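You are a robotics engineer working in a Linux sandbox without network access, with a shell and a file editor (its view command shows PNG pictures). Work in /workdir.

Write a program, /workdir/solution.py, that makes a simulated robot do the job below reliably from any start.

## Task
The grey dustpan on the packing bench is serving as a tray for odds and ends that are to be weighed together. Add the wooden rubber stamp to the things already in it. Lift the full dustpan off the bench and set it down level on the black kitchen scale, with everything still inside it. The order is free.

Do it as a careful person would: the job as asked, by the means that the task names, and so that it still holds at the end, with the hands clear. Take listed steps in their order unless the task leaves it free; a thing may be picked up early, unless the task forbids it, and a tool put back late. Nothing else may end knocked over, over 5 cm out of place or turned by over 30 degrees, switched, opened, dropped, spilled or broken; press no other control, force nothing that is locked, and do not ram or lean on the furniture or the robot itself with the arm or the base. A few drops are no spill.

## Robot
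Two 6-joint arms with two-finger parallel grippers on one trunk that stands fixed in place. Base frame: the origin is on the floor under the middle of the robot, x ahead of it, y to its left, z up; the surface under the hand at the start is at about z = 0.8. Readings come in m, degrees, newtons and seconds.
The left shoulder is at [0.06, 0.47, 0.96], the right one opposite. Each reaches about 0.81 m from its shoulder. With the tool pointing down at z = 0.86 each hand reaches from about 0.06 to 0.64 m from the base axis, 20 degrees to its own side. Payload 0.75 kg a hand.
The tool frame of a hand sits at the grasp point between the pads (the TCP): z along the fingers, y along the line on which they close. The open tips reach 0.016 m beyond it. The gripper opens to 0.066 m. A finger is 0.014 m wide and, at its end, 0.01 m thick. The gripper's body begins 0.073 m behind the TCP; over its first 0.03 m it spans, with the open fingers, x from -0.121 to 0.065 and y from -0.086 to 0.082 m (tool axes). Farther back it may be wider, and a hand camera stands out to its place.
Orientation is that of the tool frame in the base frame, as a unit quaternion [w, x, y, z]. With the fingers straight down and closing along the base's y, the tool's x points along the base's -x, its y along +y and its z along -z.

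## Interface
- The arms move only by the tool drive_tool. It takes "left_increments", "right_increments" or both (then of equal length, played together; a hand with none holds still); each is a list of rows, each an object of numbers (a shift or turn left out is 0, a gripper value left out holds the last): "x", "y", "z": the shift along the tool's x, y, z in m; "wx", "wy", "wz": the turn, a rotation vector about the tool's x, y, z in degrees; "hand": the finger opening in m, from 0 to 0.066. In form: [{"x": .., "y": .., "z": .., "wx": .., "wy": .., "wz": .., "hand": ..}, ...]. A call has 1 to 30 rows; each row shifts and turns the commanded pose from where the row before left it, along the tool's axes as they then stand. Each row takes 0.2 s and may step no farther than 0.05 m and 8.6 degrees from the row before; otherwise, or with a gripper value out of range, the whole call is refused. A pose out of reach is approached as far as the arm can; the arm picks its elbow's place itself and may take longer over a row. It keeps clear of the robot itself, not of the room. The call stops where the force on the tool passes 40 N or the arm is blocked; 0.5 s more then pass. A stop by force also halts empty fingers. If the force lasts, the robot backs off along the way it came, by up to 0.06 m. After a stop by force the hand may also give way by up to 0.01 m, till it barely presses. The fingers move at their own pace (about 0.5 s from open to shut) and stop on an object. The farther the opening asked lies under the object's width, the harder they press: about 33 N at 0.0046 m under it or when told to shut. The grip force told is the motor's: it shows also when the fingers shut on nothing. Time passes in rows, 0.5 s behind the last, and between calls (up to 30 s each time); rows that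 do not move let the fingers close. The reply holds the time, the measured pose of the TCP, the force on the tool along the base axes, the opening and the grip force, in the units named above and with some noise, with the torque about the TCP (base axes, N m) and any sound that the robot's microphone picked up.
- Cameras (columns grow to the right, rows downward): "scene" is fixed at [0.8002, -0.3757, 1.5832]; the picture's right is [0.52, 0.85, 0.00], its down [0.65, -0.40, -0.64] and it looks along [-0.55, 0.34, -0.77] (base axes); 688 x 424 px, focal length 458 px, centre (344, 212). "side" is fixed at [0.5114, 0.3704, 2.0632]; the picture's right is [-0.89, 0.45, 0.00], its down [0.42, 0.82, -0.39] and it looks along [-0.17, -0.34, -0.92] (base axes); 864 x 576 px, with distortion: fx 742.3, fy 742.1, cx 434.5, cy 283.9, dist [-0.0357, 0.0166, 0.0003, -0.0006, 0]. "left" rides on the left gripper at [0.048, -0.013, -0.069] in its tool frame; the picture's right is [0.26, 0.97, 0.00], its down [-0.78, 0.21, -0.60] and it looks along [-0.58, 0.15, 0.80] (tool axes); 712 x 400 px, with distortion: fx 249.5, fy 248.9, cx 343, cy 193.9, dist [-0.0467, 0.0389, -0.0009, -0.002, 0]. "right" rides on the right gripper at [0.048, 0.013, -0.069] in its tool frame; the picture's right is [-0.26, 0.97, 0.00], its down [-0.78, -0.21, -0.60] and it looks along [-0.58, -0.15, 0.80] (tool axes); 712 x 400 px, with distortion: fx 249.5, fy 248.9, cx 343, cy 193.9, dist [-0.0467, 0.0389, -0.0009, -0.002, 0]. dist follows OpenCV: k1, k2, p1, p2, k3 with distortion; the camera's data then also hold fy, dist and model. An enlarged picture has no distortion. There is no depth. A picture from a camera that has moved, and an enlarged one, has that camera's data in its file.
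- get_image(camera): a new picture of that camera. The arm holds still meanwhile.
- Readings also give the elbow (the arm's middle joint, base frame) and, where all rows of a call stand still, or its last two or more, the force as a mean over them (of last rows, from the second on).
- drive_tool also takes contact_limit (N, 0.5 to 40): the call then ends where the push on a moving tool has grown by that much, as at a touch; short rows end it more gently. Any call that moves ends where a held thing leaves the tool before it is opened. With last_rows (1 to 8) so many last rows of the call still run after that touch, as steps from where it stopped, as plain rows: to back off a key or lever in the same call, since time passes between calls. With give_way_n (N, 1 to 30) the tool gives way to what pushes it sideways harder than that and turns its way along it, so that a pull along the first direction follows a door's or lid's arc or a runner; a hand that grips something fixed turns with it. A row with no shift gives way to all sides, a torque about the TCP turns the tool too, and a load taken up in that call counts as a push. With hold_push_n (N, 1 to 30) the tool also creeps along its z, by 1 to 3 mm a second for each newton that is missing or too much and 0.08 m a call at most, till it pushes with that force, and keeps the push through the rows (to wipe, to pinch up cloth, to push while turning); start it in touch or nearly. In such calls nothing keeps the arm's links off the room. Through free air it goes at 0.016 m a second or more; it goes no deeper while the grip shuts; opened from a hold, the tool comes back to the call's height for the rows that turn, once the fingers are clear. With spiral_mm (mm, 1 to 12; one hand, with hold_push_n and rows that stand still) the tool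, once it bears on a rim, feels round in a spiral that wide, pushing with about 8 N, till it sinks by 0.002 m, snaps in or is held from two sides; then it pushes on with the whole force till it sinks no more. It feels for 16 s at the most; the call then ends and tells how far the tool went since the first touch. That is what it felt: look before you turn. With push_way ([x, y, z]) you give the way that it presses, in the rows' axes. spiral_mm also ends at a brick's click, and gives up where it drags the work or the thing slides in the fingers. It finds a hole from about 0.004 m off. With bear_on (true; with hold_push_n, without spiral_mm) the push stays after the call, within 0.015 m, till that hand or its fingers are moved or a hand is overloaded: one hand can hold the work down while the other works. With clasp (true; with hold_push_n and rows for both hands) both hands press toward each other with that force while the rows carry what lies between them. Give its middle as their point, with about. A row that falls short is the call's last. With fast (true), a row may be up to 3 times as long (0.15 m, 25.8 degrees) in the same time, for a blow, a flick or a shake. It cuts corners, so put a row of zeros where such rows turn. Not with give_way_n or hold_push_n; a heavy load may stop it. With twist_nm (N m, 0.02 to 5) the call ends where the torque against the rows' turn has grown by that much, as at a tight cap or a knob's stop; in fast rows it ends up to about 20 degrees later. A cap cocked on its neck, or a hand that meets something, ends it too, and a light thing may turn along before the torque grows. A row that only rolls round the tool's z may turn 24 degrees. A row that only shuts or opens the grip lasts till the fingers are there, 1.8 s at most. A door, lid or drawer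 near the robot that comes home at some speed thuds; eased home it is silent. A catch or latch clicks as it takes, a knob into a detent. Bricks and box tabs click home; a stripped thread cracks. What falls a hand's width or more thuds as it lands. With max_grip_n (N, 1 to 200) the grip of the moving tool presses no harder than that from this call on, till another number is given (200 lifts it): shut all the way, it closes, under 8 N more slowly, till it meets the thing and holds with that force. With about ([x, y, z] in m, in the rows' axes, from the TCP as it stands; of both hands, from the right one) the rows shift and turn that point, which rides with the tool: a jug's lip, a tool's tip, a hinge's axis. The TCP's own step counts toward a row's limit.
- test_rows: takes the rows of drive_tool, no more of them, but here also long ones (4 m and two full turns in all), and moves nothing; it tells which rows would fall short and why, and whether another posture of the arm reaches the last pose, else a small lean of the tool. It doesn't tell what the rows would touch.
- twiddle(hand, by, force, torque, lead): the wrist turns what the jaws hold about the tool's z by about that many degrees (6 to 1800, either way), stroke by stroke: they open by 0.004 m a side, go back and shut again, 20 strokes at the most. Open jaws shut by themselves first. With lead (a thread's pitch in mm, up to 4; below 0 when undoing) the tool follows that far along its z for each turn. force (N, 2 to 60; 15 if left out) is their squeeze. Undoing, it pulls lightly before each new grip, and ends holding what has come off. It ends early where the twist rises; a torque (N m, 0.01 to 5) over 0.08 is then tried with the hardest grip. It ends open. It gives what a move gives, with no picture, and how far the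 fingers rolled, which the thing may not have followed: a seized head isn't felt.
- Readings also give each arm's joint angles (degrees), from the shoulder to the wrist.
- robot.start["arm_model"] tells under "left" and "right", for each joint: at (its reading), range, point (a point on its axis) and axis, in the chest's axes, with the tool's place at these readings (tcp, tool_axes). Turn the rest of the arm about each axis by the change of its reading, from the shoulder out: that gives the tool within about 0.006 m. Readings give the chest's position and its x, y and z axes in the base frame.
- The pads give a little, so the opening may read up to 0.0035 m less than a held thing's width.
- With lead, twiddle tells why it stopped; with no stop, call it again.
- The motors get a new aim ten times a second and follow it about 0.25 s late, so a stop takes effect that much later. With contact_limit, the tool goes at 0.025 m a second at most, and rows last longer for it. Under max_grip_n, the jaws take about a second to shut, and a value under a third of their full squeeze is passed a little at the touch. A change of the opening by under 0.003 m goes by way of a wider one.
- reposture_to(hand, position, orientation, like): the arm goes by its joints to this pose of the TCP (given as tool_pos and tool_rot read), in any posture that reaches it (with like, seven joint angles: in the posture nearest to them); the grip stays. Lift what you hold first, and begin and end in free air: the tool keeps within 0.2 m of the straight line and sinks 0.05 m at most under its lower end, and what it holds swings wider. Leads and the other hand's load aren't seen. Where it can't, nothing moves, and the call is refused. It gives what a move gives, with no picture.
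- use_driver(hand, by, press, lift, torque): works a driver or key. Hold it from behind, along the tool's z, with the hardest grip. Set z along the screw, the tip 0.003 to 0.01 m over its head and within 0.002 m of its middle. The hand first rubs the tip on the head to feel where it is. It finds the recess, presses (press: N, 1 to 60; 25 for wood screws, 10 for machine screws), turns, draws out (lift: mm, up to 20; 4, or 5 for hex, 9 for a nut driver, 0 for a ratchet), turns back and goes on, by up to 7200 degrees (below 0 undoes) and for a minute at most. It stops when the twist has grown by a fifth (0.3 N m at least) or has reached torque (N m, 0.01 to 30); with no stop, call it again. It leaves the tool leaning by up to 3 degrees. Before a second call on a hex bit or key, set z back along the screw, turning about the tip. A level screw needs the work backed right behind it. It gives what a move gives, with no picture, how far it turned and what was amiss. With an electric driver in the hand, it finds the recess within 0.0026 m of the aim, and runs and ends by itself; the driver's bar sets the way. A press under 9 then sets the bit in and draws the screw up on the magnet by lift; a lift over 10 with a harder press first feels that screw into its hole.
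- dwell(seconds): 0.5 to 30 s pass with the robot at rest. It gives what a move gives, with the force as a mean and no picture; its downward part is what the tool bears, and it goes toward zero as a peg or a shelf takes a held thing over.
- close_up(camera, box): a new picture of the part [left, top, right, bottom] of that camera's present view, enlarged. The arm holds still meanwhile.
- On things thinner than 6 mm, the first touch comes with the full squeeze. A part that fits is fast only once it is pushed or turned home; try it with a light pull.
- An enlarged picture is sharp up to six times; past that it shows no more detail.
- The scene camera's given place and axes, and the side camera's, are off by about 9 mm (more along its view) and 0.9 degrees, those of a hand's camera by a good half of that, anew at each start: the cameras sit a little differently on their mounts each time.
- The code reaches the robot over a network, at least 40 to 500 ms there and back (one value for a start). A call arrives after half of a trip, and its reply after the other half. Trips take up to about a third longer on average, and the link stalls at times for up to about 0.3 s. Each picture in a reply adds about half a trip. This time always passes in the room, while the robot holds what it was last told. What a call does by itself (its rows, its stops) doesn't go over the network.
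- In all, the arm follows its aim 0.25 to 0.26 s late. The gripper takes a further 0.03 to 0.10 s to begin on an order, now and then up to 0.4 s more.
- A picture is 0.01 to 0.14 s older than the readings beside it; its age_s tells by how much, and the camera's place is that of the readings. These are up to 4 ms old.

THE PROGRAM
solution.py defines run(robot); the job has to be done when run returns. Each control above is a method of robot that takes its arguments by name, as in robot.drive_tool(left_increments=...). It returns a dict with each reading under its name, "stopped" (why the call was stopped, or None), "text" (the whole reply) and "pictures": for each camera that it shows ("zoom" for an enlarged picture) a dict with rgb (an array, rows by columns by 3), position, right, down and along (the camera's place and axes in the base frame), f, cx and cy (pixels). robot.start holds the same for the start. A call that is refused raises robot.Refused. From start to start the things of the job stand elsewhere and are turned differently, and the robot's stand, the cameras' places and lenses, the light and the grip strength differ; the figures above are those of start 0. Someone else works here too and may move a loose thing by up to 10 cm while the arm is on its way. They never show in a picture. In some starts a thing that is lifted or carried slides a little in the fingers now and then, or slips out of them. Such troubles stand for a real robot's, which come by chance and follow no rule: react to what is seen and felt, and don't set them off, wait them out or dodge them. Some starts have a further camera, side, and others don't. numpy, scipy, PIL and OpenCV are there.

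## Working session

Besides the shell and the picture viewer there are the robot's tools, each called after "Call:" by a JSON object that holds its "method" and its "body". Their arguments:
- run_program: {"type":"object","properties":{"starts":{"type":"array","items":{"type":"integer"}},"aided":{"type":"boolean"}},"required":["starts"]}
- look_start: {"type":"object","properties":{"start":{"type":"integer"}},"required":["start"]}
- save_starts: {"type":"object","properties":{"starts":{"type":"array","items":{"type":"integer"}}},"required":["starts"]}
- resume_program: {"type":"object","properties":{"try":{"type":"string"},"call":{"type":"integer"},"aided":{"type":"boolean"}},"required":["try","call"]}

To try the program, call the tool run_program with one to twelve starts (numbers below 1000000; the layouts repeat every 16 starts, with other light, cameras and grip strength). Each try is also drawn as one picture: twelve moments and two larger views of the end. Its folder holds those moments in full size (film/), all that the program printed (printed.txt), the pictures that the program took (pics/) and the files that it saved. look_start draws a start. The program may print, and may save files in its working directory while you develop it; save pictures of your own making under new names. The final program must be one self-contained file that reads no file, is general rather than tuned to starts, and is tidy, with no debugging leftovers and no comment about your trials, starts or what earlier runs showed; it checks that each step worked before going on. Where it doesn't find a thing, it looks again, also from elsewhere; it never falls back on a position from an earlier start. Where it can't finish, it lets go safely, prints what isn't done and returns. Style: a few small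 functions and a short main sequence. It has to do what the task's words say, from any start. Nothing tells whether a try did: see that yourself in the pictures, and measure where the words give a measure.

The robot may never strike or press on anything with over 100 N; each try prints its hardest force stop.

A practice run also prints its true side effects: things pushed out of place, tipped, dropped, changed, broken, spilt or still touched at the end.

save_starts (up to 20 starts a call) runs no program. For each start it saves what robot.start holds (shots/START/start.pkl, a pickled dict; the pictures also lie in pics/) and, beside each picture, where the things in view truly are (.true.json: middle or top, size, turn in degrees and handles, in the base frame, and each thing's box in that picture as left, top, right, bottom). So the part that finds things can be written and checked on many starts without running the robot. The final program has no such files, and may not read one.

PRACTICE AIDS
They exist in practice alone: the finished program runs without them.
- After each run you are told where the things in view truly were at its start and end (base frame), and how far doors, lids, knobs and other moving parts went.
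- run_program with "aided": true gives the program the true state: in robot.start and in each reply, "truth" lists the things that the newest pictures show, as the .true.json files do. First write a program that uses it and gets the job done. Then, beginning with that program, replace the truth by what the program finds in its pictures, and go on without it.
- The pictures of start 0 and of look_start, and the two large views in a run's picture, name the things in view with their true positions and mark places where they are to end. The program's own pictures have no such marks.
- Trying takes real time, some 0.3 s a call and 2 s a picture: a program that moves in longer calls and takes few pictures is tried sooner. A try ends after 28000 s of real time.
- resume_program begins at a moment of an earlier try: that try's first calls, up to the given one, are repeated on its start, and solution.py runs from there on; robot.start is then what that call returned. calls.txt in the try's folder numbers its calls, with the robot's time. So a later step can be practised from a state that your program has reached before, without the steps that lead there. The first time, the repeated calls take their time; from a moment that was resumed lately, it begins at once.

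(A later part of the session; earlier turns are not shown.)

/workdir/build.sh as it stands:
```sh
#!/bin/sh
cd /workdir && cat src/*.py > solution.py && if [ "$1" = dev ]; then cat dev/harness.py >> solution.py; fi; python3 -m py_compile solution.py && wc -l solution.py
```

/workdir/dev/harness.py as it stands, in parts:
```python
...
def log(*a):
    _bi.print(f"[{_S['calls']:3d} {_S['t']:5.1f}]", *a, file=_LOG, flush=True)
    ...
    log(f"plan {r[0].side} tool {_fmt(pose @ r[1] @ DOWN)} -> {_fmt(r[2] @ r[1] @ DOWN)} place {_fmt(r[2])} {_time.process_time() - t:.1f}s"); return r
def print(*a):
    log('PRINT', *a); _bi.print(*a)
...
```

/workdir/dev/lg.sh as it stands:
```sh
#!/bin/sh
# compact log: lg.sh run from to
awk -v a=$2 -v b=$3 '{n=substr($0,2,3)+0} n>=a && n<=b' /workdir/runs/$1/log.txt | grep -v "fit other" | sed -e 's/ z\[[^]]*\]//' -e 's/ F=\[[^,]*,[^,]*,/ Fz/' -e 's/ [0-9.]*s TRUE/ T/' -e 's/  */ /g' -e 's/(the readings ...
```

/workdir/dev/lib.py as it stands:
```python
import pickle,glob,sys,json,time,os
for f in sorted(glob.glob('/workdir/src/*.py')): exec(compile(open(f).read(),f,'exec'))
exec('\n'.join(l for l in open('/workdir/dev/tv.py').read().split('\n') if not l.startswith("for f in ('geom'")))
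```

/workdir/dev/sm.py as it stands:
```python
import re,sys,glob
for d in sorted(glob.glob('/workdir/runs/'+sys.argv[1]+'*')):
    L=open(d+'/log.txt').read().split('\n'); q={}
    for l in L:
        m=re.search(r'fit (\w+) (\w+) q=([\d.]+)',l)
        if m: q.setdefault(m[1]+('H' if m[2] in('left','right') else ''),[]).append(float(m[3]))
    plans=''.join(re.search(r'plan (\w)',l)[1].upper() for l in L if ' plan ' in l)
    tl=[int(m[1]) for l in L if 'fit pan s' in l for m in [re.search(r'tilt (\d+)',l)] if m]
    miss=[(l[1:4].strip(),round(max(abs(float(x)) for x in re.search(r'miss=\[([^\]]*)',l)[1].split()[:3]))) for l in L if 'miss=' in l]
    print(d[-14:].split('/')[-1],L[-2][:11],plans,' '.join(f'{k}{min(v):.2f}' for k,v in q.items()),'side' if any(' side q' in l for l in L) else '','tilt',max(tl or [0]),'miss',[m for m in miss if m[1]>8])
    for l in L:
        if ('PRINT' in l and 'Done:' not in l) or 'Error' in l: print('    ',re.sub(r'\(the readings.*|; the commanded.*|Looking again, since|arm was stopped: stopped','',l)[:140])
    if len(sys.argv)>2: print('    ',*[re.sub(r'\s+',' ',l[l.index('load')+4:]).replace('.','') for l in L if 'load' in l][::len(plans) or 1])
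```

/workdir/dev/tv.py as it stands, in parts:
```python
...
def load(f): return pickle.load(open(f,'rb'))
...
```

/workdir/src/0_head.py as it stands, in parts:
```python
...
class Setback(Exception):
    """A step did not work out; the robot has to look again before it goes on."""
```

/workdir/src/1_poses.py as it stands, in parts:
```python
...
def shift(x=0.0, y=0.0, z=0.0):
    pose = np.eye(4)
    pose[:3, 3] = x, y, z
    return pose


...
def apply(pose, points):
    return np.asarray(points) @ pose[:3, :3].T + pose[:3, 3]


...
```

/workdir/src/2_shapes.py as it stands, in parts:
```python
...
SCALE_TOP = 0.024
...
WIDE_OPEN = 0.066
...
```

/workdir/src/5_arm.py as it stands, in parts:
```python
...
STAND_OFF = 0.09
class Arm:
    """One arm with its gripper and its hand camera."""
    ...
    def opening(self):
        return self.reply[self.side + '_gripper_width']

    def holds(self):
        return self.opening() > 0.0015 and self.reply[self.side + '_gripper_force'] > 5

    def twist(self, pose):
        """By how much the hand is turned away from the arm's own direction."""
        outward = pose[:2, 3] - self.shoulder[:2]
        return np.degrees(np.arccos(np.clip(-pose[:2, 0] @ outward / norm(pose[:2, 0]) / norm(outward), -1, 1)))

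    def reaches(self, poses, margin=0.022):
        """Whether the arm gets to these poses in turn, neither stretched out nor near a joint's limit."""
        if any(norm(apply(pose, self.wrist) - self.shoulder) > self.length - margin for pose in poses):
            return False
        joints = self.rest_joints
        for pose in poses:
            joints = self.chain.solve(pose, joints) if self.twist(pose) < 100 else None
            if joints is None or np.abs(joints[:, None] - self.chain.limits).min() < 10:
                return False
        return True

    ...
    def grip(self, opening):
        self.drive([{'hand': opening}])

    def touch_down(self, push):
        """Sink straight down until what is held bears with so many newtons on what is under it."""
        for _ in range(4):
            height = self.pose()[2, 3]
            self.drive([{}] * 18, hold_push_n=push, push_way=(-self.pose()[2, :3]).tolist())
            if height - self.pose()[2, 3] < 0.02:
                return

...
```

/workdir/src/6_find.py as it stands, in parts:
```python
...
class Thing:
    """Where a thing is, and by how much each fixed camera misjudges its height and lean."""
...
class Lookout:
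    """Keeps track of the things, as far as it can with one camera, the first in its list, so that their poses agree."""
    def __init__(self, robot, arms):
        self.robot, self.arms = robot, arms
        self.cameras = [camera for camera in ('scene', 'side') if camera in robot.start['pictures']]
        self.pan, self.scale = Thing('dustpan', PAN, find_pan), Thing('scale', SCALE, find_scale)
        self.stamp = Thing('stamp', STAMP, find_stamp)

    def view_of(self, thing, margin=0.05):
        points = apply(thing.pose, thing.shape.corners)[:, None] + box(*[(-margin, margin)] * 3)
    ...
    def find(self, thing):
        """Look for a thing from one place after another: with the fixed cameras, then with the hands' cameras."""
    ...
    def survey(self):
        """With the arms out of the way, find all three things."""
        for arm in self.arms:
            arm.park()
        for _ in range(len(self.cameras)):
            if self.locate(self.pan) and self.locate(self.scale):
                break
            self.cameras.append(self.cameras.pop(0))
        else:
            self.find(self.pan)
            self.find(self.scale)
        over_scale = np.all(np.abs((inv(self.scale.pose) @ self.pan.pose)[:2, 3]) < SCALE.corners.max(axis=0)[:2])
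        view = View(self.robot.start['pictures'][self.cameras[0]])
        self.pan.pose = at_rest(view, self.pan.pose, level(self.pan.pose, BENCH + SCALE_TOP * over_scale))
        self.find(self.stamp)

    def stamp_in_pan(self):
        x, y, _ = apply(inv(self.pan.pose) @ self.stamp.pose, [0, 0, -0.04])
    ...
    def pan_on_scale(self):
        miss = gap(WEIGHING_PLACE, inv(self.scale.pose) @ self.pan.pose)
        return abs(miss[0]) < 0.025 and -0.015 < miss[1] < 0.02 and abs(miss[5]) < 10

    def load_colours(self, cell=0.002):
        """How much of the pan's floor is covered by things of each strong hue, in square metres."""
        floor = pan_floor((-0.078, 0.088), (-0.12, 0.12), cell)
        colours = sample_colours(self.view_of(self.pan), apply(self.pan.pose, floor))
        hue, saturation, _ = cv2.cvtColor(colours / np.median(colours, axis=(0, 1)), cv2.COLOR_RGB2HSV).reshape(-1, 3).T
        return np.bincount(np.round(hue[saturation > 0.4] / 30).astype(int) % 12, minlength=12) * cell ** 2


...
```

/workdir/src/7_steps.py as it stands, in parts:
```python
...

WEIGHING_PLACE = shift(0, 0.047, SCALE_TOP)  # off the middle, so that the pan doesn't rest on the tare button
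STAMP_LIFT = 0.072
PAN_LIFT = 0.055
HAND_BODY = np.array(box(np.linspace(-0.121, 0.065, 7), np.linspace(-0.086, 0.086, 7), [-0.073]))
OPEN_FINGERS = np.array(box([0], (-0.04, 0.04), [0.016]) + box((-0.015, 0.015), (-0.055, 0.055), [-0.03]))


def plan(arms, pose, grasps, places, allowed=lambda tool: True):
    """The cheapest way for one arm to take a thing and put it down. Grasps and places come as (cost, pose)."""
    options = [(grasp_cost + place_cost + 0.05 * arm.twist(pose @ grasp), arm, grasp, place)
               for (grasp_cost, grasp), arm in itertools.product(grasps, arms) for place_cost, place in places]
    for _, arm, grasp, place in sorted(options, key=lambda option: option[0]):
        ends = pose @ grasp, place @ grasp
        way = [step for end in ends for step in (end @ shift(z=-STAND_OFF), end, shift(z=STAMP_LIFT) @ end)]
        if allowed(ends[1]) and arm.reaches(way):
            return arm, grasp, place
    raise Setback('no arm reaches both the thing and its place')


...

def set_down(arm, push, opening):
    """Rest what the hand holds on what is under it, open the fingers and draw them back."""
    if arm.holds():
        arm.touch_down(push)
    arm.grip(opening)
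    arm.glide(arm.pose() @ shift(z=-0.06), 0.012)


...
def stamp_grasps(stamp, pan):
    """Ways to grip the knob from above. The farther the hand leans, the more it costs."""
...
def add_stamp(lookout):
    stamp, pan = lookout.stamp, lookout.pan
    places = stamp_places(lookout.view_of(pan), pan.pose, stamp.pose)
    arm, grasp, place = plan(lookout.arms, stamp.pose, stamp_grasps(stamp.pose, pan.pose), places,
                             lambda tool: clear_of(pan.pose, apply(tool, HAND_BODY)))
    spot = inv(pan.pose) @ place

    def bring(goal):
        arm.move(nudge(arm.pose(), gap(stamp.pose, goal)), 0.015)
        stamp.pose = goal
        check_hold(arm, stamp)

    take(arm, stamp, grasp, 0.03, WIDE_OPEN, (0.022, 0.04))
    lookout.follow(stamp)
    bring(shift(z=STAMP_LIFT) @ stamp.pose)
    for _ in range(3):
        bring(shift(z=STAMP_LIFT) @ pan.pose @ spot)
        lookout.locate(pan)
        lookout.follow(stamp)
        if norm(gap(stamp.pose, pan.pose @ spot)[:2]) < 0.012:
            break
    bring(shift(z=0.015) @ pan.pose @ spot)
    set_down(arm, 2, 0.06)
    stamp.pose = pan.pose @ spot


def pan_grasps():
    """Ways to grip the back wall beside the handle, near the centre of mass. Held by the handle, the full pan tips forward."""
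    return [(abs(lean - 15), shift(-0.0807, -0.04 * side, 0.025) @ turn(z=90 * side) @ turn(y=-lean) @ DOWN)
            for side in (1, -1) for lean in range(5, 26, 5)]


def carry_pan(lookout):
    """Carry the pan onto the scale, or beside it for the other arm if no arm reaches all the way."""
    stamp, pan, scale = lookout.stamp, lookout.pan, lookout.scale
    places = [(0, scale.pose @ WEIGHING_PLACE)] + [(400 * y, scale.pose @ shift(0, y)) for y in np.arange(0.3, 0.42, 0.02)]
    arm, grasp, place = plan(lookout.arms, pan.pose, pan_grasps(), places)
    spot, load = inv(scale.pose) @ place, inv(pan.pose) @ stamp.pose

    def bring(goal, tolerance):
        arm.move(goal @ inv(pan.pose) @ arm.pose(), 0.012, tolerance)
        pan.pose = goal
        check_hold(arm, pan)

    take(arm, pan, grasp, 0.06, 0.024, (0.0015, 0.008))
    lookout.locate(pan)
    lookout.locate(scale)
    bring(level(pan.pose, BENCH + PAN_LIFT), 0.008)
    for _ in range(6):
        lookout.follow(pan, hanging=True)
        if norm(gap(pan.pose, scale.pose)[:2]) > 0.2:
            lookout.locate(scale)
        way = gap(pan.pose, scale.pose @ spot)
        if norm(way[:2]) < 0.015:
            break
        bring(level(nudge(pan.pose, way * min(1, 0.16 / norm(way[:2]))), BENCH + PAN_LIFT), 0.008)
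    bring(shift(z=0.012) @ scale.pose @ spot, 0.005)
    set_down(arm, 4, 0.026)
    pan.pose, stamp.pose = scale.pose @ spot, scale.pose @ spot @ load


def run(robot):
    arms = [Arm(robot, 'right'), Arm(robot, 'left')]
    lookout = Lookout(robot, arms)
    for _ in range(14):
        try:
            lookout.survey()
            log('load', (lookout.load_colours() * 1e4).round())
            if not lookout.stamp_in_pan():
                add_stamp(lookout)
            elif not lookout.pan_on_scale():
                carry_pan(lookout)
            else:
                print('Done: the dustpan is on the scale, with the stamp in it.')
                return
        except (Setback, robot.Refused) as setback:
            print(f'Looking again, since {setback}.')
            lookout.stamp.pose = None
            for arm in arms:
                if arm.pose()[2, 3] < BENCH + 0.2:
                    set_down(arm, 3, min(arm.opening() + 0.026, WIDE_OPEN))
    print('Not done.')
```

```bash
cd /workdir && cat > dev/t14.py <<'E'
import pickle,glob,sys,numpy as np
sys.path.insert(0,'/workdir/dev')
from lib import *
np.set_printoptions(precision=1,suppress=True,linewidth=200)
JL,st=pickle.load(open('/workdir/runs/'+sys.argv[1]+'/moves.pkl','rb'))
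a,b=int(sys.argv[2]),int(sys.argv[3])
for j in JL:
    if a<=j['call']<=b:
        print(j['call'],j['side'][0],'n',j['n'],'pos',j['pose'][:3,3]*1e3,'cmd-pos',(j['cmd'][:3,3]-j['pose'][:3,3])*1e3,'q',j['q'],'F',np.array(j['F']),'w',j['w'],'%.1f'%j['t'])
        if len(sys.argv)>4 and 'stopped' in j['text']: print('    ',j['text'][:500])
E
python3 dev/t14.py 013_start25 54 64 x; python3 dev/t14.py 013_start25 86 94 x;python3 dev/t14.py 013_start44 56 64; python3 dev/t14.py 013_start18 55 64
```

```text
54 r n 1 pos [372.4 102.4 814.3] cmd-pos [-11.8  -2.9 -11.4] q [ 57.5  58.   46.2  15.8  54.6 -41.9] F [7.4 8.4 6.8] w 0.0249 113.0
55 r n 1 pos [370.3 101.2 814.7] cmd-pos [-12.1  -3.6 -14.1] q [ 57.5  58.   46.   16.1  55.5 -42. ] F [ 0.9 -0.5  7.5] w 0.025 113.9
56 r n 1 pos [368.5 101.4 815.2] cmd-pos [-10.3  -3.8 -14.6] q [ 57.5  58.   46.1  16.5  55.7 -42.2] F [7.5 8.8 9.7] w 0.0027 115.2
59 r n 5 pos [360.7  91.6 824.2] cmd-pos [-1.1  7.3 31.4] q [ 57.6  57.8  43.7  15.2  62.8 -40.4] F [  0.3  -1.  -10.4] w 0.0028 120.4
60 r n 4 pos [361.6  95.8 836.3] cmd-pos [ 5.4 10.7 65.8] q [ 57.7  57.6  41.9  15.3  63.9 -39. ] F [ 14.8  24.3 -18.8] w 0.0027 121.9
61 r n 3 pos [363.1  97.1 839.2] cmd-pos [ 8.9 11.5 97.5] q [ 57.7  57.5  41.5  15.2  63.9 -38.7] F [ -7.1 -12.5  -1.5] w 0.0027 123.0
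     clock: 123.0
left_tool_pos: [0.2395, 0.4721, 1.1286]
left_tool_rot: [0.258, 0.0, 0.966, -0.004]
left_force: [1.7, 0.6, 0.4]
left_torque: [-0.05, -0.02, -0.06]
left_gripper_width: 0.0607
left_gripper_force: 0.0
left_joint angles: [-2.8, -51.9, 0.0, 120.4, 1.9, 81.7, -2.6]
left_elbow: [-0.1367, 0.4621, 1.1924]
right_tool_pos: [0.3631, 0.0971, 0.8392]
right_tool_rot: [-0.125, 0.703, -0.684, -0.149]
right_force: [-7.1, -12.5, -1.5]
right_torque: [0.2, 0.15, -0.08]
right_gripper_width: 0.0027
right_g
62 r n 18 pos [365.6  99.3 818.5] cmd-pos [  6.4   9.3 118.2] q [ 57.7  58.9  43.   15.4  60.1 -39.8] F [2.  3.8 4.5] w 0.0028 127.2
64 r n 18 pos [365.6  99.2 816.8] cmd-pos [  6.4   9.4 119.9] q [ 57.7  59.   43.2  15.3  59.8 -40. ] F [1.7 0.5 5. ] w 0.0028 131.7
86 r n 6 pos [362.2  88.1 815.9] cmd-pos [ 10.   13.  121.6] q [ 57.6  54.8  51.8  15.8  54.7 -41.3] F [-13.4 -22.3   3.5] w 0.0242 176.3
87 r n 1 pos [363.8  91.9 816.2] cmd-pos [  9.9  12.  122. ] q [ 57.6  55.2  51.1  16.   54.  -41.4] F [ -8.5 -13.    3.6] w 0.0242 177.1
88 r n 1 pos [364.   93.1 815.9] cmd-pos [  9.7  10.8 122.3] q [ 57.6  55.5  50.5  16.1  54.3 -41.4] F [ -8.3 -14.3   2.5] w 0.0029 178.2
91 r n 5 pos [359.6  86.3 829.6] cmd-pos [  9.2   9.8 162.8] q [ 57.6  55.3  47.4  14.9  61.  -39.1] F [  0.1  -0.1 -12.7] w 0.0028 182.8
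92 r n 4 pos [359.9  86.2 834.5] cmd-pos [  8.1   8.5 200. ] q [ 57.6  54.9  47.2  14.7  61.6 -38.3] F [-3.  -5.6 -1.8] w 0.0028 184.5
     clock: 184.5
left_tool_pos: [0.2393, 0.4721, 1.1282]
left_tool_rot: [0.26, -0.002, 0.966, -0.004]
left_force: [0.4, 0.7, 0.2]
left_torque: [-0.02, 0.0, -0.01]
left_gripper_width: 0.0607
left_gripper_force: 0.0
left_joint angles: [-2.8, -52.0, 0.0, 120.6, 1.9, 81.5, -2.4]
left_elbow: [-0.1406, 0.4594, 1.1914]
right_tool_pos: [0.3599, 0.0862, 0.8345]
right_tool_rot: [-0.119, 0.699, -0.69, -0.143]
right_force: [-3.0, -5.6, -1.8]
right_torque: [0.22, 0.15, -0.11]
right_gripper_width: 0.0028
right_gr
93 r n 18 pos [363.2  89.3 823. ] cmd-pos [  4.8   5.4 211.5] q [ 57.6  55.9  47.7  14.8  58.9 -39.4] F [-1.3 -1.9  5.2] w 0.0029 188.8
56 r n 1 pos [316.1  90.3 869.9] cmd-pos [-9.6  7.7 33.2] q [ 64.4  48.8  51.    3.5  64.1 -24.4] F [2.1 3.2 3. ] w 0.0242 106.2
57 r n 6 pos [318.1 106.3 819.5] cmd-pos [-10.7   8.6  31. ] q [ 64.7  57.   45.    4.3  62.3 -25.6] F [ -9.9 -22.9   2.9] w 0.0242 108.1
58 r n 1 pos [317.8 108.8 820. ] cmd-pos [-10.4   6.1  30.5] q [ 64.7  57.1  44.9   4.7  61.9 -26. ] F [1.8 3.7 7.5] w 0.0029 109.1
61 r n 5 pos [313.7 101.1 836.4] cmd-pos [-4.8 14.8 69.1] q [ 64.7  57.1  41.1   4.6  69.3 -25.3] F [ -0.4  -2.  -10.6] w 0.0029 113.6
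62 r n 4 pos [317.3 107.6 871.2] cmd-pos [-4.4 14.4 73.1] q [ 64.7  54.7  39.5   4.4  70.2 -25.2] F [ 4.7  9.2 -9.6] w 0.0029 115.0
55 r n 6 pos [367.2  55.9 818.7] cmd-pos [-2.1  3.3 16.7] q [ 57.   47.5  65.   11.5  47.4 -37.8] F [-12.1 -19.2   6.4] w 0.0246 113.2
56 r n 1 pos [368.   61.2 818.7] cmd-pos [-2.9  2.1 14.8] q [ 57.   48.2  64.   12.2  47.  -37.9] F [-14.  -23.1  10. ] w 0.0246 114.2
57 r n 1 pos [367.2  63.6 818.9] cmd-pos [-2.1 -0.3 14.6] q [ 57.1  48.4  63.8  12.6  46.9 -39. ] F [-3.5 -6.7  6.9] w 0.0026 115.2
60 r n 5 pos [362.6  55.3 831.9] cmd-pos [ 2.9  8.4 56.6] q [ 57.1  47.8  61.2  11.   54.  -36.1] F [ -1.7  -3.1 -12.1] w 0.0026 120.3
61 r n 4 pos [366.3  64.5 874.7] cmd-pos [ 2.3  5.1 56.4] q [ 57.1  44.4  59.9  11.6  54.9 -37. ] F [  3.1   7.1 -11.3] w 0.0026 122.0
64 r n 14 pos [359.  -90.3 877.2] cmd-pos [ 2.7  0.5 38.2] q [ 46.1  20.4 102.2  22.4  39.1 -58.7] F [13.5 13.7 -7.2] w 0.0026 128.7
```

```bash
cd /workdir && ls runs/013_start25 runs/013_start25/film; python3 -c "
import pickle
JL,st=pickle.load(open('runs/013_start25/moves.pkl','rb'))
print(st['arm_model']['right'])
"
```

```text
runs/013_start25:
calls.txt
film
film.png
fits.pkl
log.txt
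moves.pkl
pics
printed.txt
solution.py

runs/013_start25/film:
00_0s.png
01_40s.png
02_70s.png
03_110s.png
04_153s.png
05_211s.png
06_283s.png
07_377s.png
08_450s.png
09_508s.png
10_601s.png
11_679s.png
{'at': [31.64, 8.72, 0.0, 87.54, -0.02, 84.43, 31.46], 'range': [[-175.0, 175.0], [-104.0, 70.0], [0.0, 0.0], [2.0, 178.0], [-175.0, 175.0], [-105.0, 126.0], [-175.0, 175.0]], 'point': [[0.06, -0.47, -0.0481], [0.06, -0.47, 0.0], [0.06, -0.47, 0.0], [0.1488, -0.4153, 0.2875], [0.3181, -0.311, 0.2657], [0.4027, -0.2588, 0.2548], [0.4016, -0.2595, 0.15]], 'axis': [[0.0, 0.0, 1.0], [-0.5246, 0.8513, 0.0], [0.0, 0.0, 0.0], [-0.5246, 0.8513, 0.0], [0.8462, 0.5215, -0.1091], [-0.5247, 0.8513, -0.0003], [-0.0102, -0.0066, -0.9999]], 'slides': [False, False, False, False, False, False, False], 'tcp': [0.4007, -0.2601, 0.055], 'tool_axes': [[-1.0, -0.0025, 0.0094], [-0.0025, 1.0, -0.0066], [-0.0094, -0.0066, -0.9999]]}
```

View /workdir/runs/013_start32/film.png

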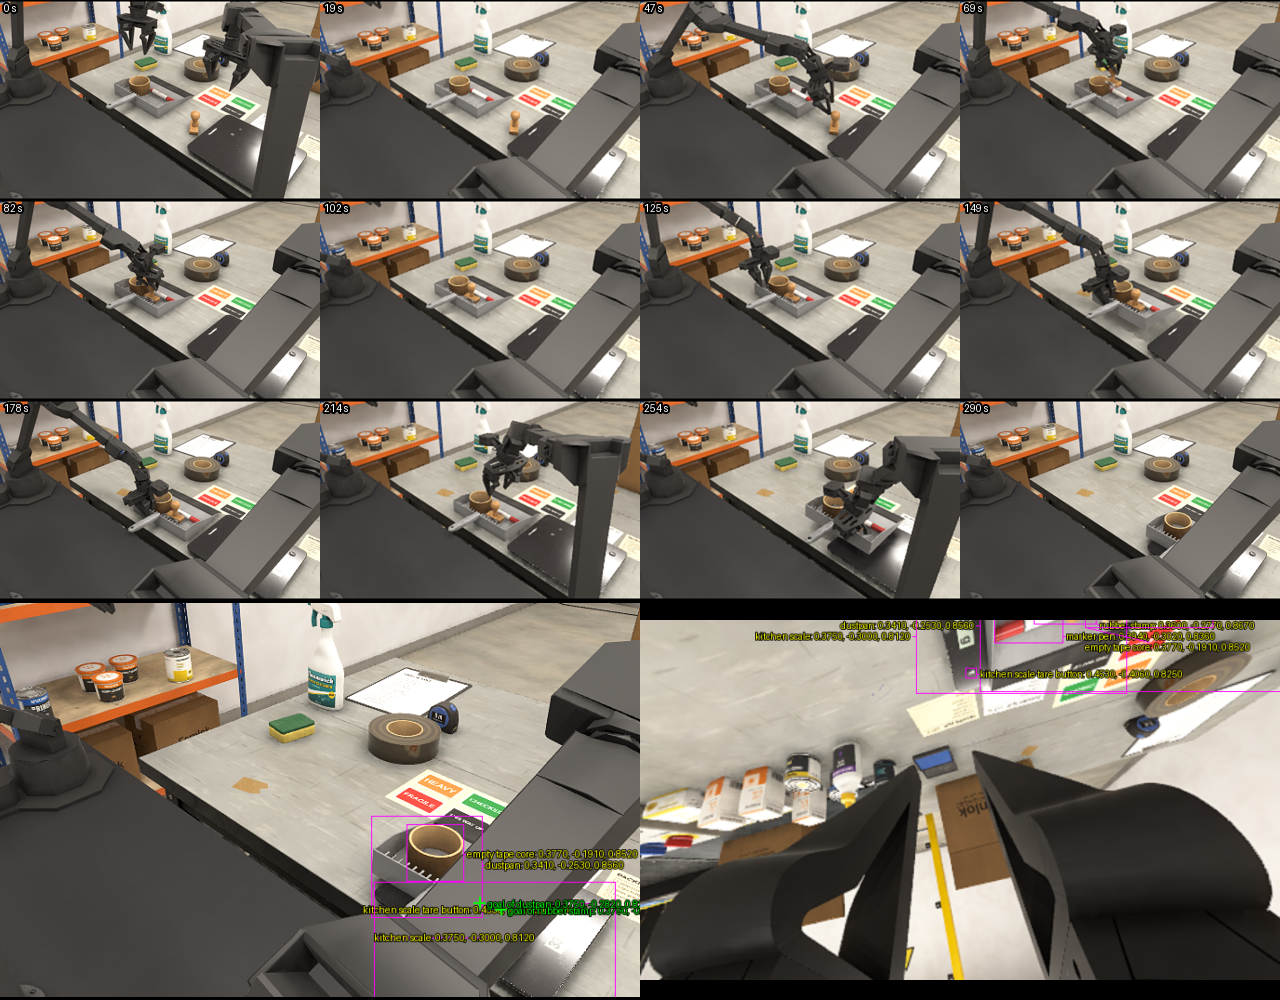

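```bash
cd /workdir && dev/lg.sh 013_start32 0 60 200 | grep -v "move\|grip" | head -50; python3 dev/sm.py 013 x | cut -c1-250
```

```text
[ 3 6.8] fit pan scene q=0.73 (409 140 814 | 0.5 -0.1 -0.2) T top[0.4, 0.137, 0.805] yaw 0.0 tilt 0 h[0.243, 0.137, 0.849]
[ 3 6.8] fit pan scene q=0.73 (408 139 815 | 0.5 -0.1 -0.2) d[-1 -1 1 0 0 0] T top[0.4, 0.137, 0.805] yaw 0.0 tilt 0 h[0.243, 0.137, 0.849]
[ 4 6.8] fit pan scene q=0.64 (413 145 810 | 0.6 -0.1 -0.1) d[-12 -11 10 1 0 0] T top[0.4, 0.137, 0.805] yaw 0.0 tilt 0 h[0.243, 0.137, 0.849]
[ 5 6.8] fit scale scene q=0.54 (387 -296 807 | 0.2 0.0 -0.0) T yaw 0.0 tilt 0 c[0.375, -0.3, 0.812]
[ 5 6.8] fit scale scene q=0.54 (387 -296 807 | 0.3 0.0 -0.0) d[0 0 0 0 0 0] T yaw 0.0 tilt 0 c[0.375, -0.3, 0.812]
[ 6 6.8] fit scale scene q=0.53 (386 -297 808 | 0.3 0.1 0.1) d[-8 -3 8 0 0 0] T yaw 0.0 tilt 0 c[0.375, -0.3, 0.812]
[ 7 6.8] fit stamp scene q=0.72 (401 -93 847 | -0.3 2.6 34.6) T yaw -146.0 tilt 0 h[0.363, -0.114, 0.861]
[ 8 6.8] fit stamp scene q=0.71 (390 -100 856 | 0.0 1.4 34.5) d[ 5 3 -5 0 1 0] T yaw -146.0 tilt 0 h[0.363, -0.114, 0.861]
[ 9 6.8] load [ 9. 84. 0. 0. 0. 0. 0. 0. 0. 0. 0. 0.]
[ 10 6.8] plan left tool (384 -104 861 | -15.7 -27.2 -58.6) -> (413 126 865 | -0.0 -30.0 -0.0) place (413 126 865 | 0.0 0.0 94.5) 0.7s
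[ 15 41.8] fit stamp left q=0.66 (371 -107 845 | 6.3 -2.0 34.8) d[-14 -3 -16 7 0 0] T yaw -146.0 tilt 0 h[0.363, -0.114, 0.861]
[ 17 46.5] fit stamp left q=0.65 (373 -109 846 | 4.7 -1.9 34.5) d[ 3 -3 2 -2 0 0] T yaw -146.0 tilt 0 h[0.363, -0.114, 0.861]
[ 19 50.9] fit stamp left q=0.65 (373 -111 847 | 5.0 -1.1 34.2) d[ 0 -1 1 0 1 0] T yaw -146.0 tilt 0 h[0.363, -0.114, 0.861]
[ 23 58.4] fit stamp scene q=0.52 (400 -95 851 | -0.4 3.6 34.6) d[10 5 -5 -1 2 0] T yaw -146.0 tilt 0 h[0.366, -0.113, 0.861]
[ 23 58.4] fit stamp scene q=0.52 (392 -100 856 | -0.3 1.4 34.5) d[2 0 0 0 0 0] T yaw -146.0 tilt 0 h[0.366, -0.113, 0.861]
[ 28 70.0] fit pan scene q=0.61 (415 148 808 | 0.9 -0.2 0.1) d[ 2 3 -2 0 0 0] T top[0.4, 0.137, 0.805] yaw 0.0 tilt 0 h[0.243, 0.137, 0.849]
[ 28 70.0] fit pan scene q=0.62 (414 147 809 | 0.8 -0.1 0.0) d[ 1 2 -1 0 0 0] T top[0.4, 0.137, 0.805] yaw 0.0 tilt 0 h[0.243, 0.137, 0.849]
[ 29 70.0] fit stamp scene q=0.44 (415 133 934 | 2.2 5.5 96.3) d[-5 -1 2 -2 3 2] T yaw -86.0 tilt 5 h[0.388, 0.115, 0.934]
[ 29 70.0] fit stamp scene q=0.40 (419 136 931 | 1.3 2.5 92.8) d[-2 3 -1 0 1 -2] T yaw -86.0 tilt 5 h[0.388, 0.115, 0.934]
[ 33 82.1] after touch TRUE yaw -86.0 tilt 4 h[0.39, 0.115, 0.866]
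[ 38 92.0] fit pan scene q=0.65 (411 143 812 | 0.6 -0.1 -0.1) d[-2 -3 1 0 0 0] T top[0.4, 0.137, 0.805] yaw 0.0 tilt 0 h[0.243, 0.137, 0.849]
[ 38 92.0] fit pan scene q=0.64 (412 145 810 | 0.6 -0.2 -0.0) d[ 0 -1 0 0 0 0] T top[0.4, 0.137, 0.805] yaw 0.0 tilt 0 h[0.243, 0.137, 0.849]
[ 39 92.0] fit scale scene q=0.51 (382 -298 809 | 0.0 -0.9 -0.2) d[-3 0 1 0 -1 0] T yaw 0.0 tilt 0 c[0.375, -0.3, 0.812]
[ 39 92.0] fit scale scene q=0.51 (385 -297 808 | 0.3 0.1 0.2) d[0 0 0 0 0 0] T yaw 0.0 tilt 0 c[0.375, -0.3, 0.812]
[ 40 92.0] fit stamp scene q=0.61 (416 136 860 | 0.7 -0.1 95.7) d[-4 3 0 1 -1 1] T yaw -86.0 tilt 0 h[0.386, 0.113, 0.864]
[ 40 92.0] fit stamp scene q=0.58 (417 137 859 | 0.5 1.1 95.9) d[-3 4 -1 0 0 1] T yaw -86.0 tilt 0 h[0.386, 0.113, 0.864]
[ 41 92.0] load [ 7. 79. 0. 0. 0. 0. 0. 0. 0. 0. 0. 0.]
[ 41 92.0] plan left tool (343 196 825 | -11.8 -11.8 -89.5) -> (312 45 825 | -11.7 -11.8 -89.2) place (392 6 800 | 0.0 0.0 0.2) 0.0s
[ 46 110.3] fit pan left q=0.81 (392 144 789 | 2.3 1.1 -1.9) d[-31 -12 -11 2 1 -2] T top[0.4, 0.137, 0.805] yaw 0.0 tilt 0 h[0.243, 0.137, 0.849]
[ 48 115.5] fit pan left q=0.71 (396 145 791 | 2.2 1.5 -2.5) d[ 4 1 2 0 0 -1] T top[0.4, 0.137, 0.805] yaw 0.0 tilt 0 h[0.243, 0.137, 0.849]
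[ 50 119.6] fit pan left q=0.70 (396 142 791 | 1.6 1.4 -2.8) d[ 0 -3 0 -1 0 0] T top[0.4, 0.137, 0.805] yaw 0.0 tilt 0 h[0.243, 0.137, 0.849]
[ 55 129.0] fit pan scene q=0.63 (412 144 811 | 0.7 -0.0 0.5) d[ 0 -1 1 0 0 1] T top[0.4, 0.137, 0.805] yaw 1.0 tilt 0 h[0.243, 0.136, 0.849]
[ 55 129.0] fit pan scene q=0.63 (413 144 811 | 0.7 -0.1 0.6) d[ 0 -1 0 0 0 1] T top[0.4, 0.137, 0.805] yaw 1.0 tilt 0 h[0.243, 0.136, 0.849]
[ 56 129.0] fit scale scene q=0.51 (381 -298 809 | -0.0 -1.1 -0.4) d[-4 -1 1 0 -1 -1] T yaw 0.0 tilt 0 c[0.375, -0.3, 0.812]
[ 56 129.0] fit scale scene q=0.50 (386 -297 808 | 0.3 0.1 0.2) d[0 0 0 0 0 0] T yaw 0.0 tilt 0 c[0.375, -0.3, 0.812]
[ 59 136.5] fit pan scene q=0.59 (408 139 867 | -1.2 0.8 0.0) d[-4 -5 2 -2 1 -1] T top[0.398, 0.136, 0.86] yaw 0.0 tilt 2 h[0.242, 0.136, 0.907]
[ 59 136.5] fit pan scene q=0.59 (410 141 866 | -0.9 0.8 0.2) d[-2 -3 1 -2 1 0] T top[0.398, 0.136, 0.86] yaw 0.0 tilt 2 h[0.242, 0.136, 0.907]
[ 60 136.5] fit scale scene q=0.52 (381 -298 810 | 0.0 -1.1 -0.4) d[-5 -1 2 0 -1 -1] T yaw 0.0 tilt 0 c[0.375, -0.3, 0.812]
[ 60 136.5] fit scale scene q=0.50 (385 -297 808 | 0.3 0.1 0.2) d[0 0 0 0 0 0] T yaw 0.0 tilt 0 c[0.375, -0.3, 0.812]
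013_start15 [221 454.7] LRRRRR pan0.21 scale0.71 stamp0.24 otherH0.83 stampH0.65 panH0.61  tilt 1 miss []
     [ 67 141.8] PRINT  the right  in row 3 (right hand): the force on the tool passed its limit at 40 N 
     [ 95 203.9] PRINT  the right  in row 2 (right hand): the force on the tool passed its limit at 40 N 
     [133 281.7] PRINT  the right  in row 3 (right hand): the force on the tool passed its limit at 40 N 
     [167 349.9] PRINT  the right  in row 3 (right hand): the force on the tool passed its limit at 40 N 
      [ 9 54 0 0 0 0 0 0 0 0 0 0]  [ 9 23 0 0 0 0 0 0 0 0 0 0]
013_start18 [ 83 155.9] RR pan0.62 scale0.68 stamp0.27 otherH0.83 stampH0.64 panH0.61  tilt 5 miss []
      [10 50 0 0 0 0 0 0 0 0 0 0]  [10 33 0 0 0 0 0 0 0 0 0 0]
013_start25 [349 673.5] LRRRRRRRRR pan0.59 scale0.68 stamp0.30 otherH0.83 stampH0.61 panH0.57  tilt 4 miss []
     [ 61 123.0] PRINT  the right  in row 3 (right hand): the force on the tool passed its limit at 40 N 
     [ 92 184.5] PRINT  the right  in row 4 (right hand): the force on the tool passed its limit at 40 N 
     [121 242.9] PRINT  the right  in row 4 (right hand): the force on the tool passed its limit at 40 N 
     [157 309.1] PRINT  the right  in row 2 (right hand): the force on the tool passed its limit at 40 N 
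     [189 373.0] PRINT  the right  in row 4 (right hand): the force on the tool passed its limit at 40 N 
     [224 441.4] PRINT  the right  in row 1 (right hand): the force on the tool passed its limit at 40 N 
     [254 503.1] PRINT  the right  in row 4 (right hand): the force on the tool passed its limit at 40 N 
     [293 575.8] PRINT  the right  in row 1 (right hand): the held thing left the tool
      [12 56 0 0 0 0 0 0 0 0 0 0]  [ 9 58 0 0 0 0 0 0 0 0 0 0]
013_start32 [128 277.6] LLR pan0.33 scale0.49 stamp0.40 otherH0.86 stampH0.65 panH0.59 side tilt 3 miss []
      [ 9 84 0 0 0 0 0 0 0 0 0 0]  [ 9 25 0 0 0 0 0 0 0 0 0 0]
013_start39 [ 91 170.6] LR pan0.71 scale0.33 stamp0.30 otherH0.78 stampH0.66 panH0.62  tilt 1 miss []
      [10 43 0 0 0 0 0 0 0 0 0 0]  [ 8 38 1 0 0 0 0 0 0 0 0 0]
013_start44 [ 85 149.6] RR pan0.64 scale0.74 stamp0.42 otherH0.83 stampH0.66 panH0.61  tilt 2 miss []
      [ 8 63 0 0 0 0 0 0 0 0 0 0]  [10 27 0 0 0 0 0 0 0 0 0 0]
013_start46 [ 84 147.8] LR pan0.66 scale0.49 stamp0.24 otherH0.89 stampH0.66 panH0.61  tilt 1 miss []
      [10 21 0 0 0 0 0 0 0 0 0 0]  [ 7 31 0 0 0 0 0 0 0 0 0 0]
013_start5 [148 258.0] LLRR pan0.66 scale0.70 stamp0.30 otherH0.87 stampH0.66 panH0.61  tilt 4 miss []
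     [ 99 176.9] PRINT  the right  in row 1 (right hand): the held thing left the tool
      [12 64 0 0 0 0 0 0 0 0 0 0]  [12 37 0 0 0 0 0 0 0 0 0 0]
```

```bash
cd /workdir && cp -r src src_ctx3 && python3 - <<'E'
import re
p='src/5_arm.py'; s=open(p).read()
s=s.replace('''    def holds(self):
        return self.opening() > 0.0015 and self.reply[self.side + '_gripper_force'] > 5
''','''    def squeezes(self):
        return self.reply[self.side + '_gripper_force'] > 5

    def holds(self):
        return self.squeezes() and self.opening() > 0.0015
''')
s=s.replace('''    def reaches(self, poses, margin=0.022):
        """Whether the arm gets to these poses in turn, neither stretched out nor near a joint's limit."""
        if any(norm(apply(pose, self.wrist) - self.shoulder) > self.length - margin for pose in poses):
            return False
''','''    def slack(self, pose):
        """How much farther than to this pose the arm could stretch."""
        return self.length - norm(apply(pose, self.wrist) - self.shoulder)

    def reaches(self, poses, slack=0.022):
        """Whether the arm gets to these poses in turn, neither stretched out nor near a joint's limit."""
        if min(map(self.slack, poses)) < slack:
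            return False
''')
open(p,'w').write(s)

p='src/6_find.py'; s=open(p).read()
s=s.replace('''        self.stamp = Thing('stamp', STAMP, find_stamp)
''','''        self.stamp = Thing('stamp', STAMP, find_stamp)
        self.first_load = None
''')
s=s.replace('''        self.find(self.stamp)

    def stamp_in_pan''','''        if self.first_load is None:
            self.first_load = self.load_colours()
        self.find(self.stamp)

    def stamp_in_pan''')
s=s.replace('''    def load_colours(self, cell=0.002):''','''    def load_is_whole(self):
        """Whether each colour that the pan held at first is still in it. The walls hide more or less of each."""
        return np.all(self.load_colours() > self.first_load / 4 - 1e-4)

    def load_colours(self, cell=0.002):''')
s=s.replace("-0.015 < miss[1] < 0.02 and","-0.012 < miss[1] < 0.02 and")
open(p,'w').write(s)

p='src/7_steps.py'; s=open(p).read()
s=s.replace("shift(0, 0.047, SCALE_TOP)","shift(0, 0.042, SCALE_TOP)")
s=s.replace('''def plan(arms, pose, grasps, places, allowed=lambda tool: True):
    """The cheapest way for one arm to take a thing and put it down. Grasps and places come as (cost, pose)."""
    options = [(grasp_cost + place_cost + 0.05 * arm.twist(pose @ grasp), arm, grasp, place)
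               for (grasp_cost, grasp), arm in itertools.product(grasps, arms) for place_cost, place in places]
    for _, arm, grasp, place in sorted(options, key=lambda option: option[0]):
        ends = pose @ grasp, place @ grasp
        way = [step for end in ends for step in (end @ shift(z=-STAND_OFF), end, shift(z=STAMP_LIFT) @ end)]
        if allowed(ends[1]) and arm.reaches(way):
            return arm, grasp, place
    raise Setback('no arm reaches both the thing and its place')
''','''def plan(arms, pose, grasps, places, slacks, allowed=lambda tool: True):
    """The cheapest way for one arm to take a thing and put it down, with the first of the slacks that leaves one.
    Grasps and places come as (cost, pose)."""
    options = [(grasp_cost + place_cost + 0.05 * arm.twist(pose @ grasp), arm, grasp, place)
               for (grasp_cost, grasp), arm in itertools.product(grasps, arms) for place_cost, place in places]
    for slack, (_, arm, grasp, place) in itertools.product(slacks, sorted(options, key=lambda option: option[0])):
        ends = pose @ grasp, place @ grasp
        way = [step for end in ends for step in (end @ shift(z=-STAND_OFF), end, shift(z=STAMP_LIFT) @ end)]
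        if allowed(ends[1]) and arm.reaches(way, slack):
            return arm, grasp, place
    raise Setback('no arm reaches both the thing and its place')
''')
s=s.replace('''def set_down(arm, push, opening):
    """Rest what the hand holds on what is under it, open the fingers and draw them back."""
    if arm.holds():
        arm.touch_down(push)
    arm.grip(opening)
''','''def set_down(arm, push):
    """Rest what the hand holds on what is under it, open the fingers and draw them back."""
    if arm.holds():
        arm.touch_down(push)
    arm.grip(min(arm.opening() + 0.025, WIDE_OPEN))
''')
s=s.replace('''stamp_grasps(stamp.pose, pan.pose), places,
''','''stamp_grasps(stamp.pose, pan.pose), places, (0.04, 0.02),
''')
s=s.replace("set_down(arm, 2, 0.06)","set_down(arm, 2)").replace("set_down(arm, 4, 0.026)","set_down(arm, 4)")
s=s.replace('''def carry_pan(lookout):
    """Carry the pan onto the scale, or beside it for the other arm if no arm reaches all the way."""
    stamp, pan, scale = lookout.stamp, lookout.pan, lookout.scale
    places = [(0, scale.pose @ WEIGHING_PLACE)] + [(400 * y, scale.pose @ shift(0, y)) for y in np.arange(0.3, 0.42, 0.02)]
    arm, grasp, place = plan(lookout.arms, pan.pose, pan_grasps(), places)
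''','''def pan_places(pan, scale):
    """The place on the scale, and at a high cost those on the bench on the way there, for the other arm to take over."""
    halts = np.arange(0.3, (inv(scale) @ pan)[1, 3] - 0.04, 0.02)
    return [(0, scale @ WEIGHING_PLACE)] + [(400 * y, scale @ shift(0, y)) for y in halts]


def carry_pan(lookout):
    """Carry the pan toward the scale, and onto it if one arm reaches that far. Stretched out, an arm cannot lift it."""
    stamp, pan, scale = lookout.stamp, lookout.pan, lookout.scale
    arm, grasp, place = plan(lookout.arms, pan.pose, pan_grasps(), pan_places(pan.pose, scale.pose), (0.07, 0.045, 0.02))
''')
s=s[:s.index('def run(robot):')]+'''def next_step(lookout):
    """With the hands free, look at the bench. Tell what isn't done, and the step that does it."""
    for arm in lookout.arms:
        if arm.squeezes():
            set_down(arm, 3)
    lookout.survey()
    if not lookout.stamp_in_pan():
        return 'the stamp is not in the dustpan, nor the dustpan weighed with it', add_stamp
    if not lookout.pan_on_scale():
        return 'the dustpan is not on the scale', carry_pan
    if not lookout.load_is_whole():
        return 'something that was in the dustpan is no longer seen in it', None
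    return None, None


def run(robot):
    lookout = Lookout(robot, [Arm(robot, 'right'), Arm(robot, 'left')])
    undone = 'the stamp, the dustpan and the scale were not all found'
    for steps_left in range(MOST_STEPS, -1, -1):
        try:
            undone, step = next_step(lookout)
            if not (step and steps_left):
                break
            step(lookout)
        except (Setback, robot.Refused) as setback:
            print(f'Looking again, since {setback}.')
            lookout.stamp.pose = None
    print(f'Not done: {undone}.' if undone else 'Done: the dustpan is on the scale, with the stamp and its other things in it.')
'''
s=s.replace("PAN_LIFT = 0.055\n","PAN_LIFT = 0.055\nMOST_STEPS = 14\n")
open(p,'w').write(s)
p='dev/harness.py'; s=open(p).read()
s=s.replace('''def print(*a):''','''_lc = Lookout.load_colours
def _lcw(self):
    r = _lc(self); log('load', (r * 1e4).round()); return r
Lookout.load_colours = _lcw
def print(*a):''')
open(p,'w').write(s)
E
sed -i 's/\[::len(plans) or 1\]//' dev/sm.py
./build.sh dev
```

```text
989 solution.py
```

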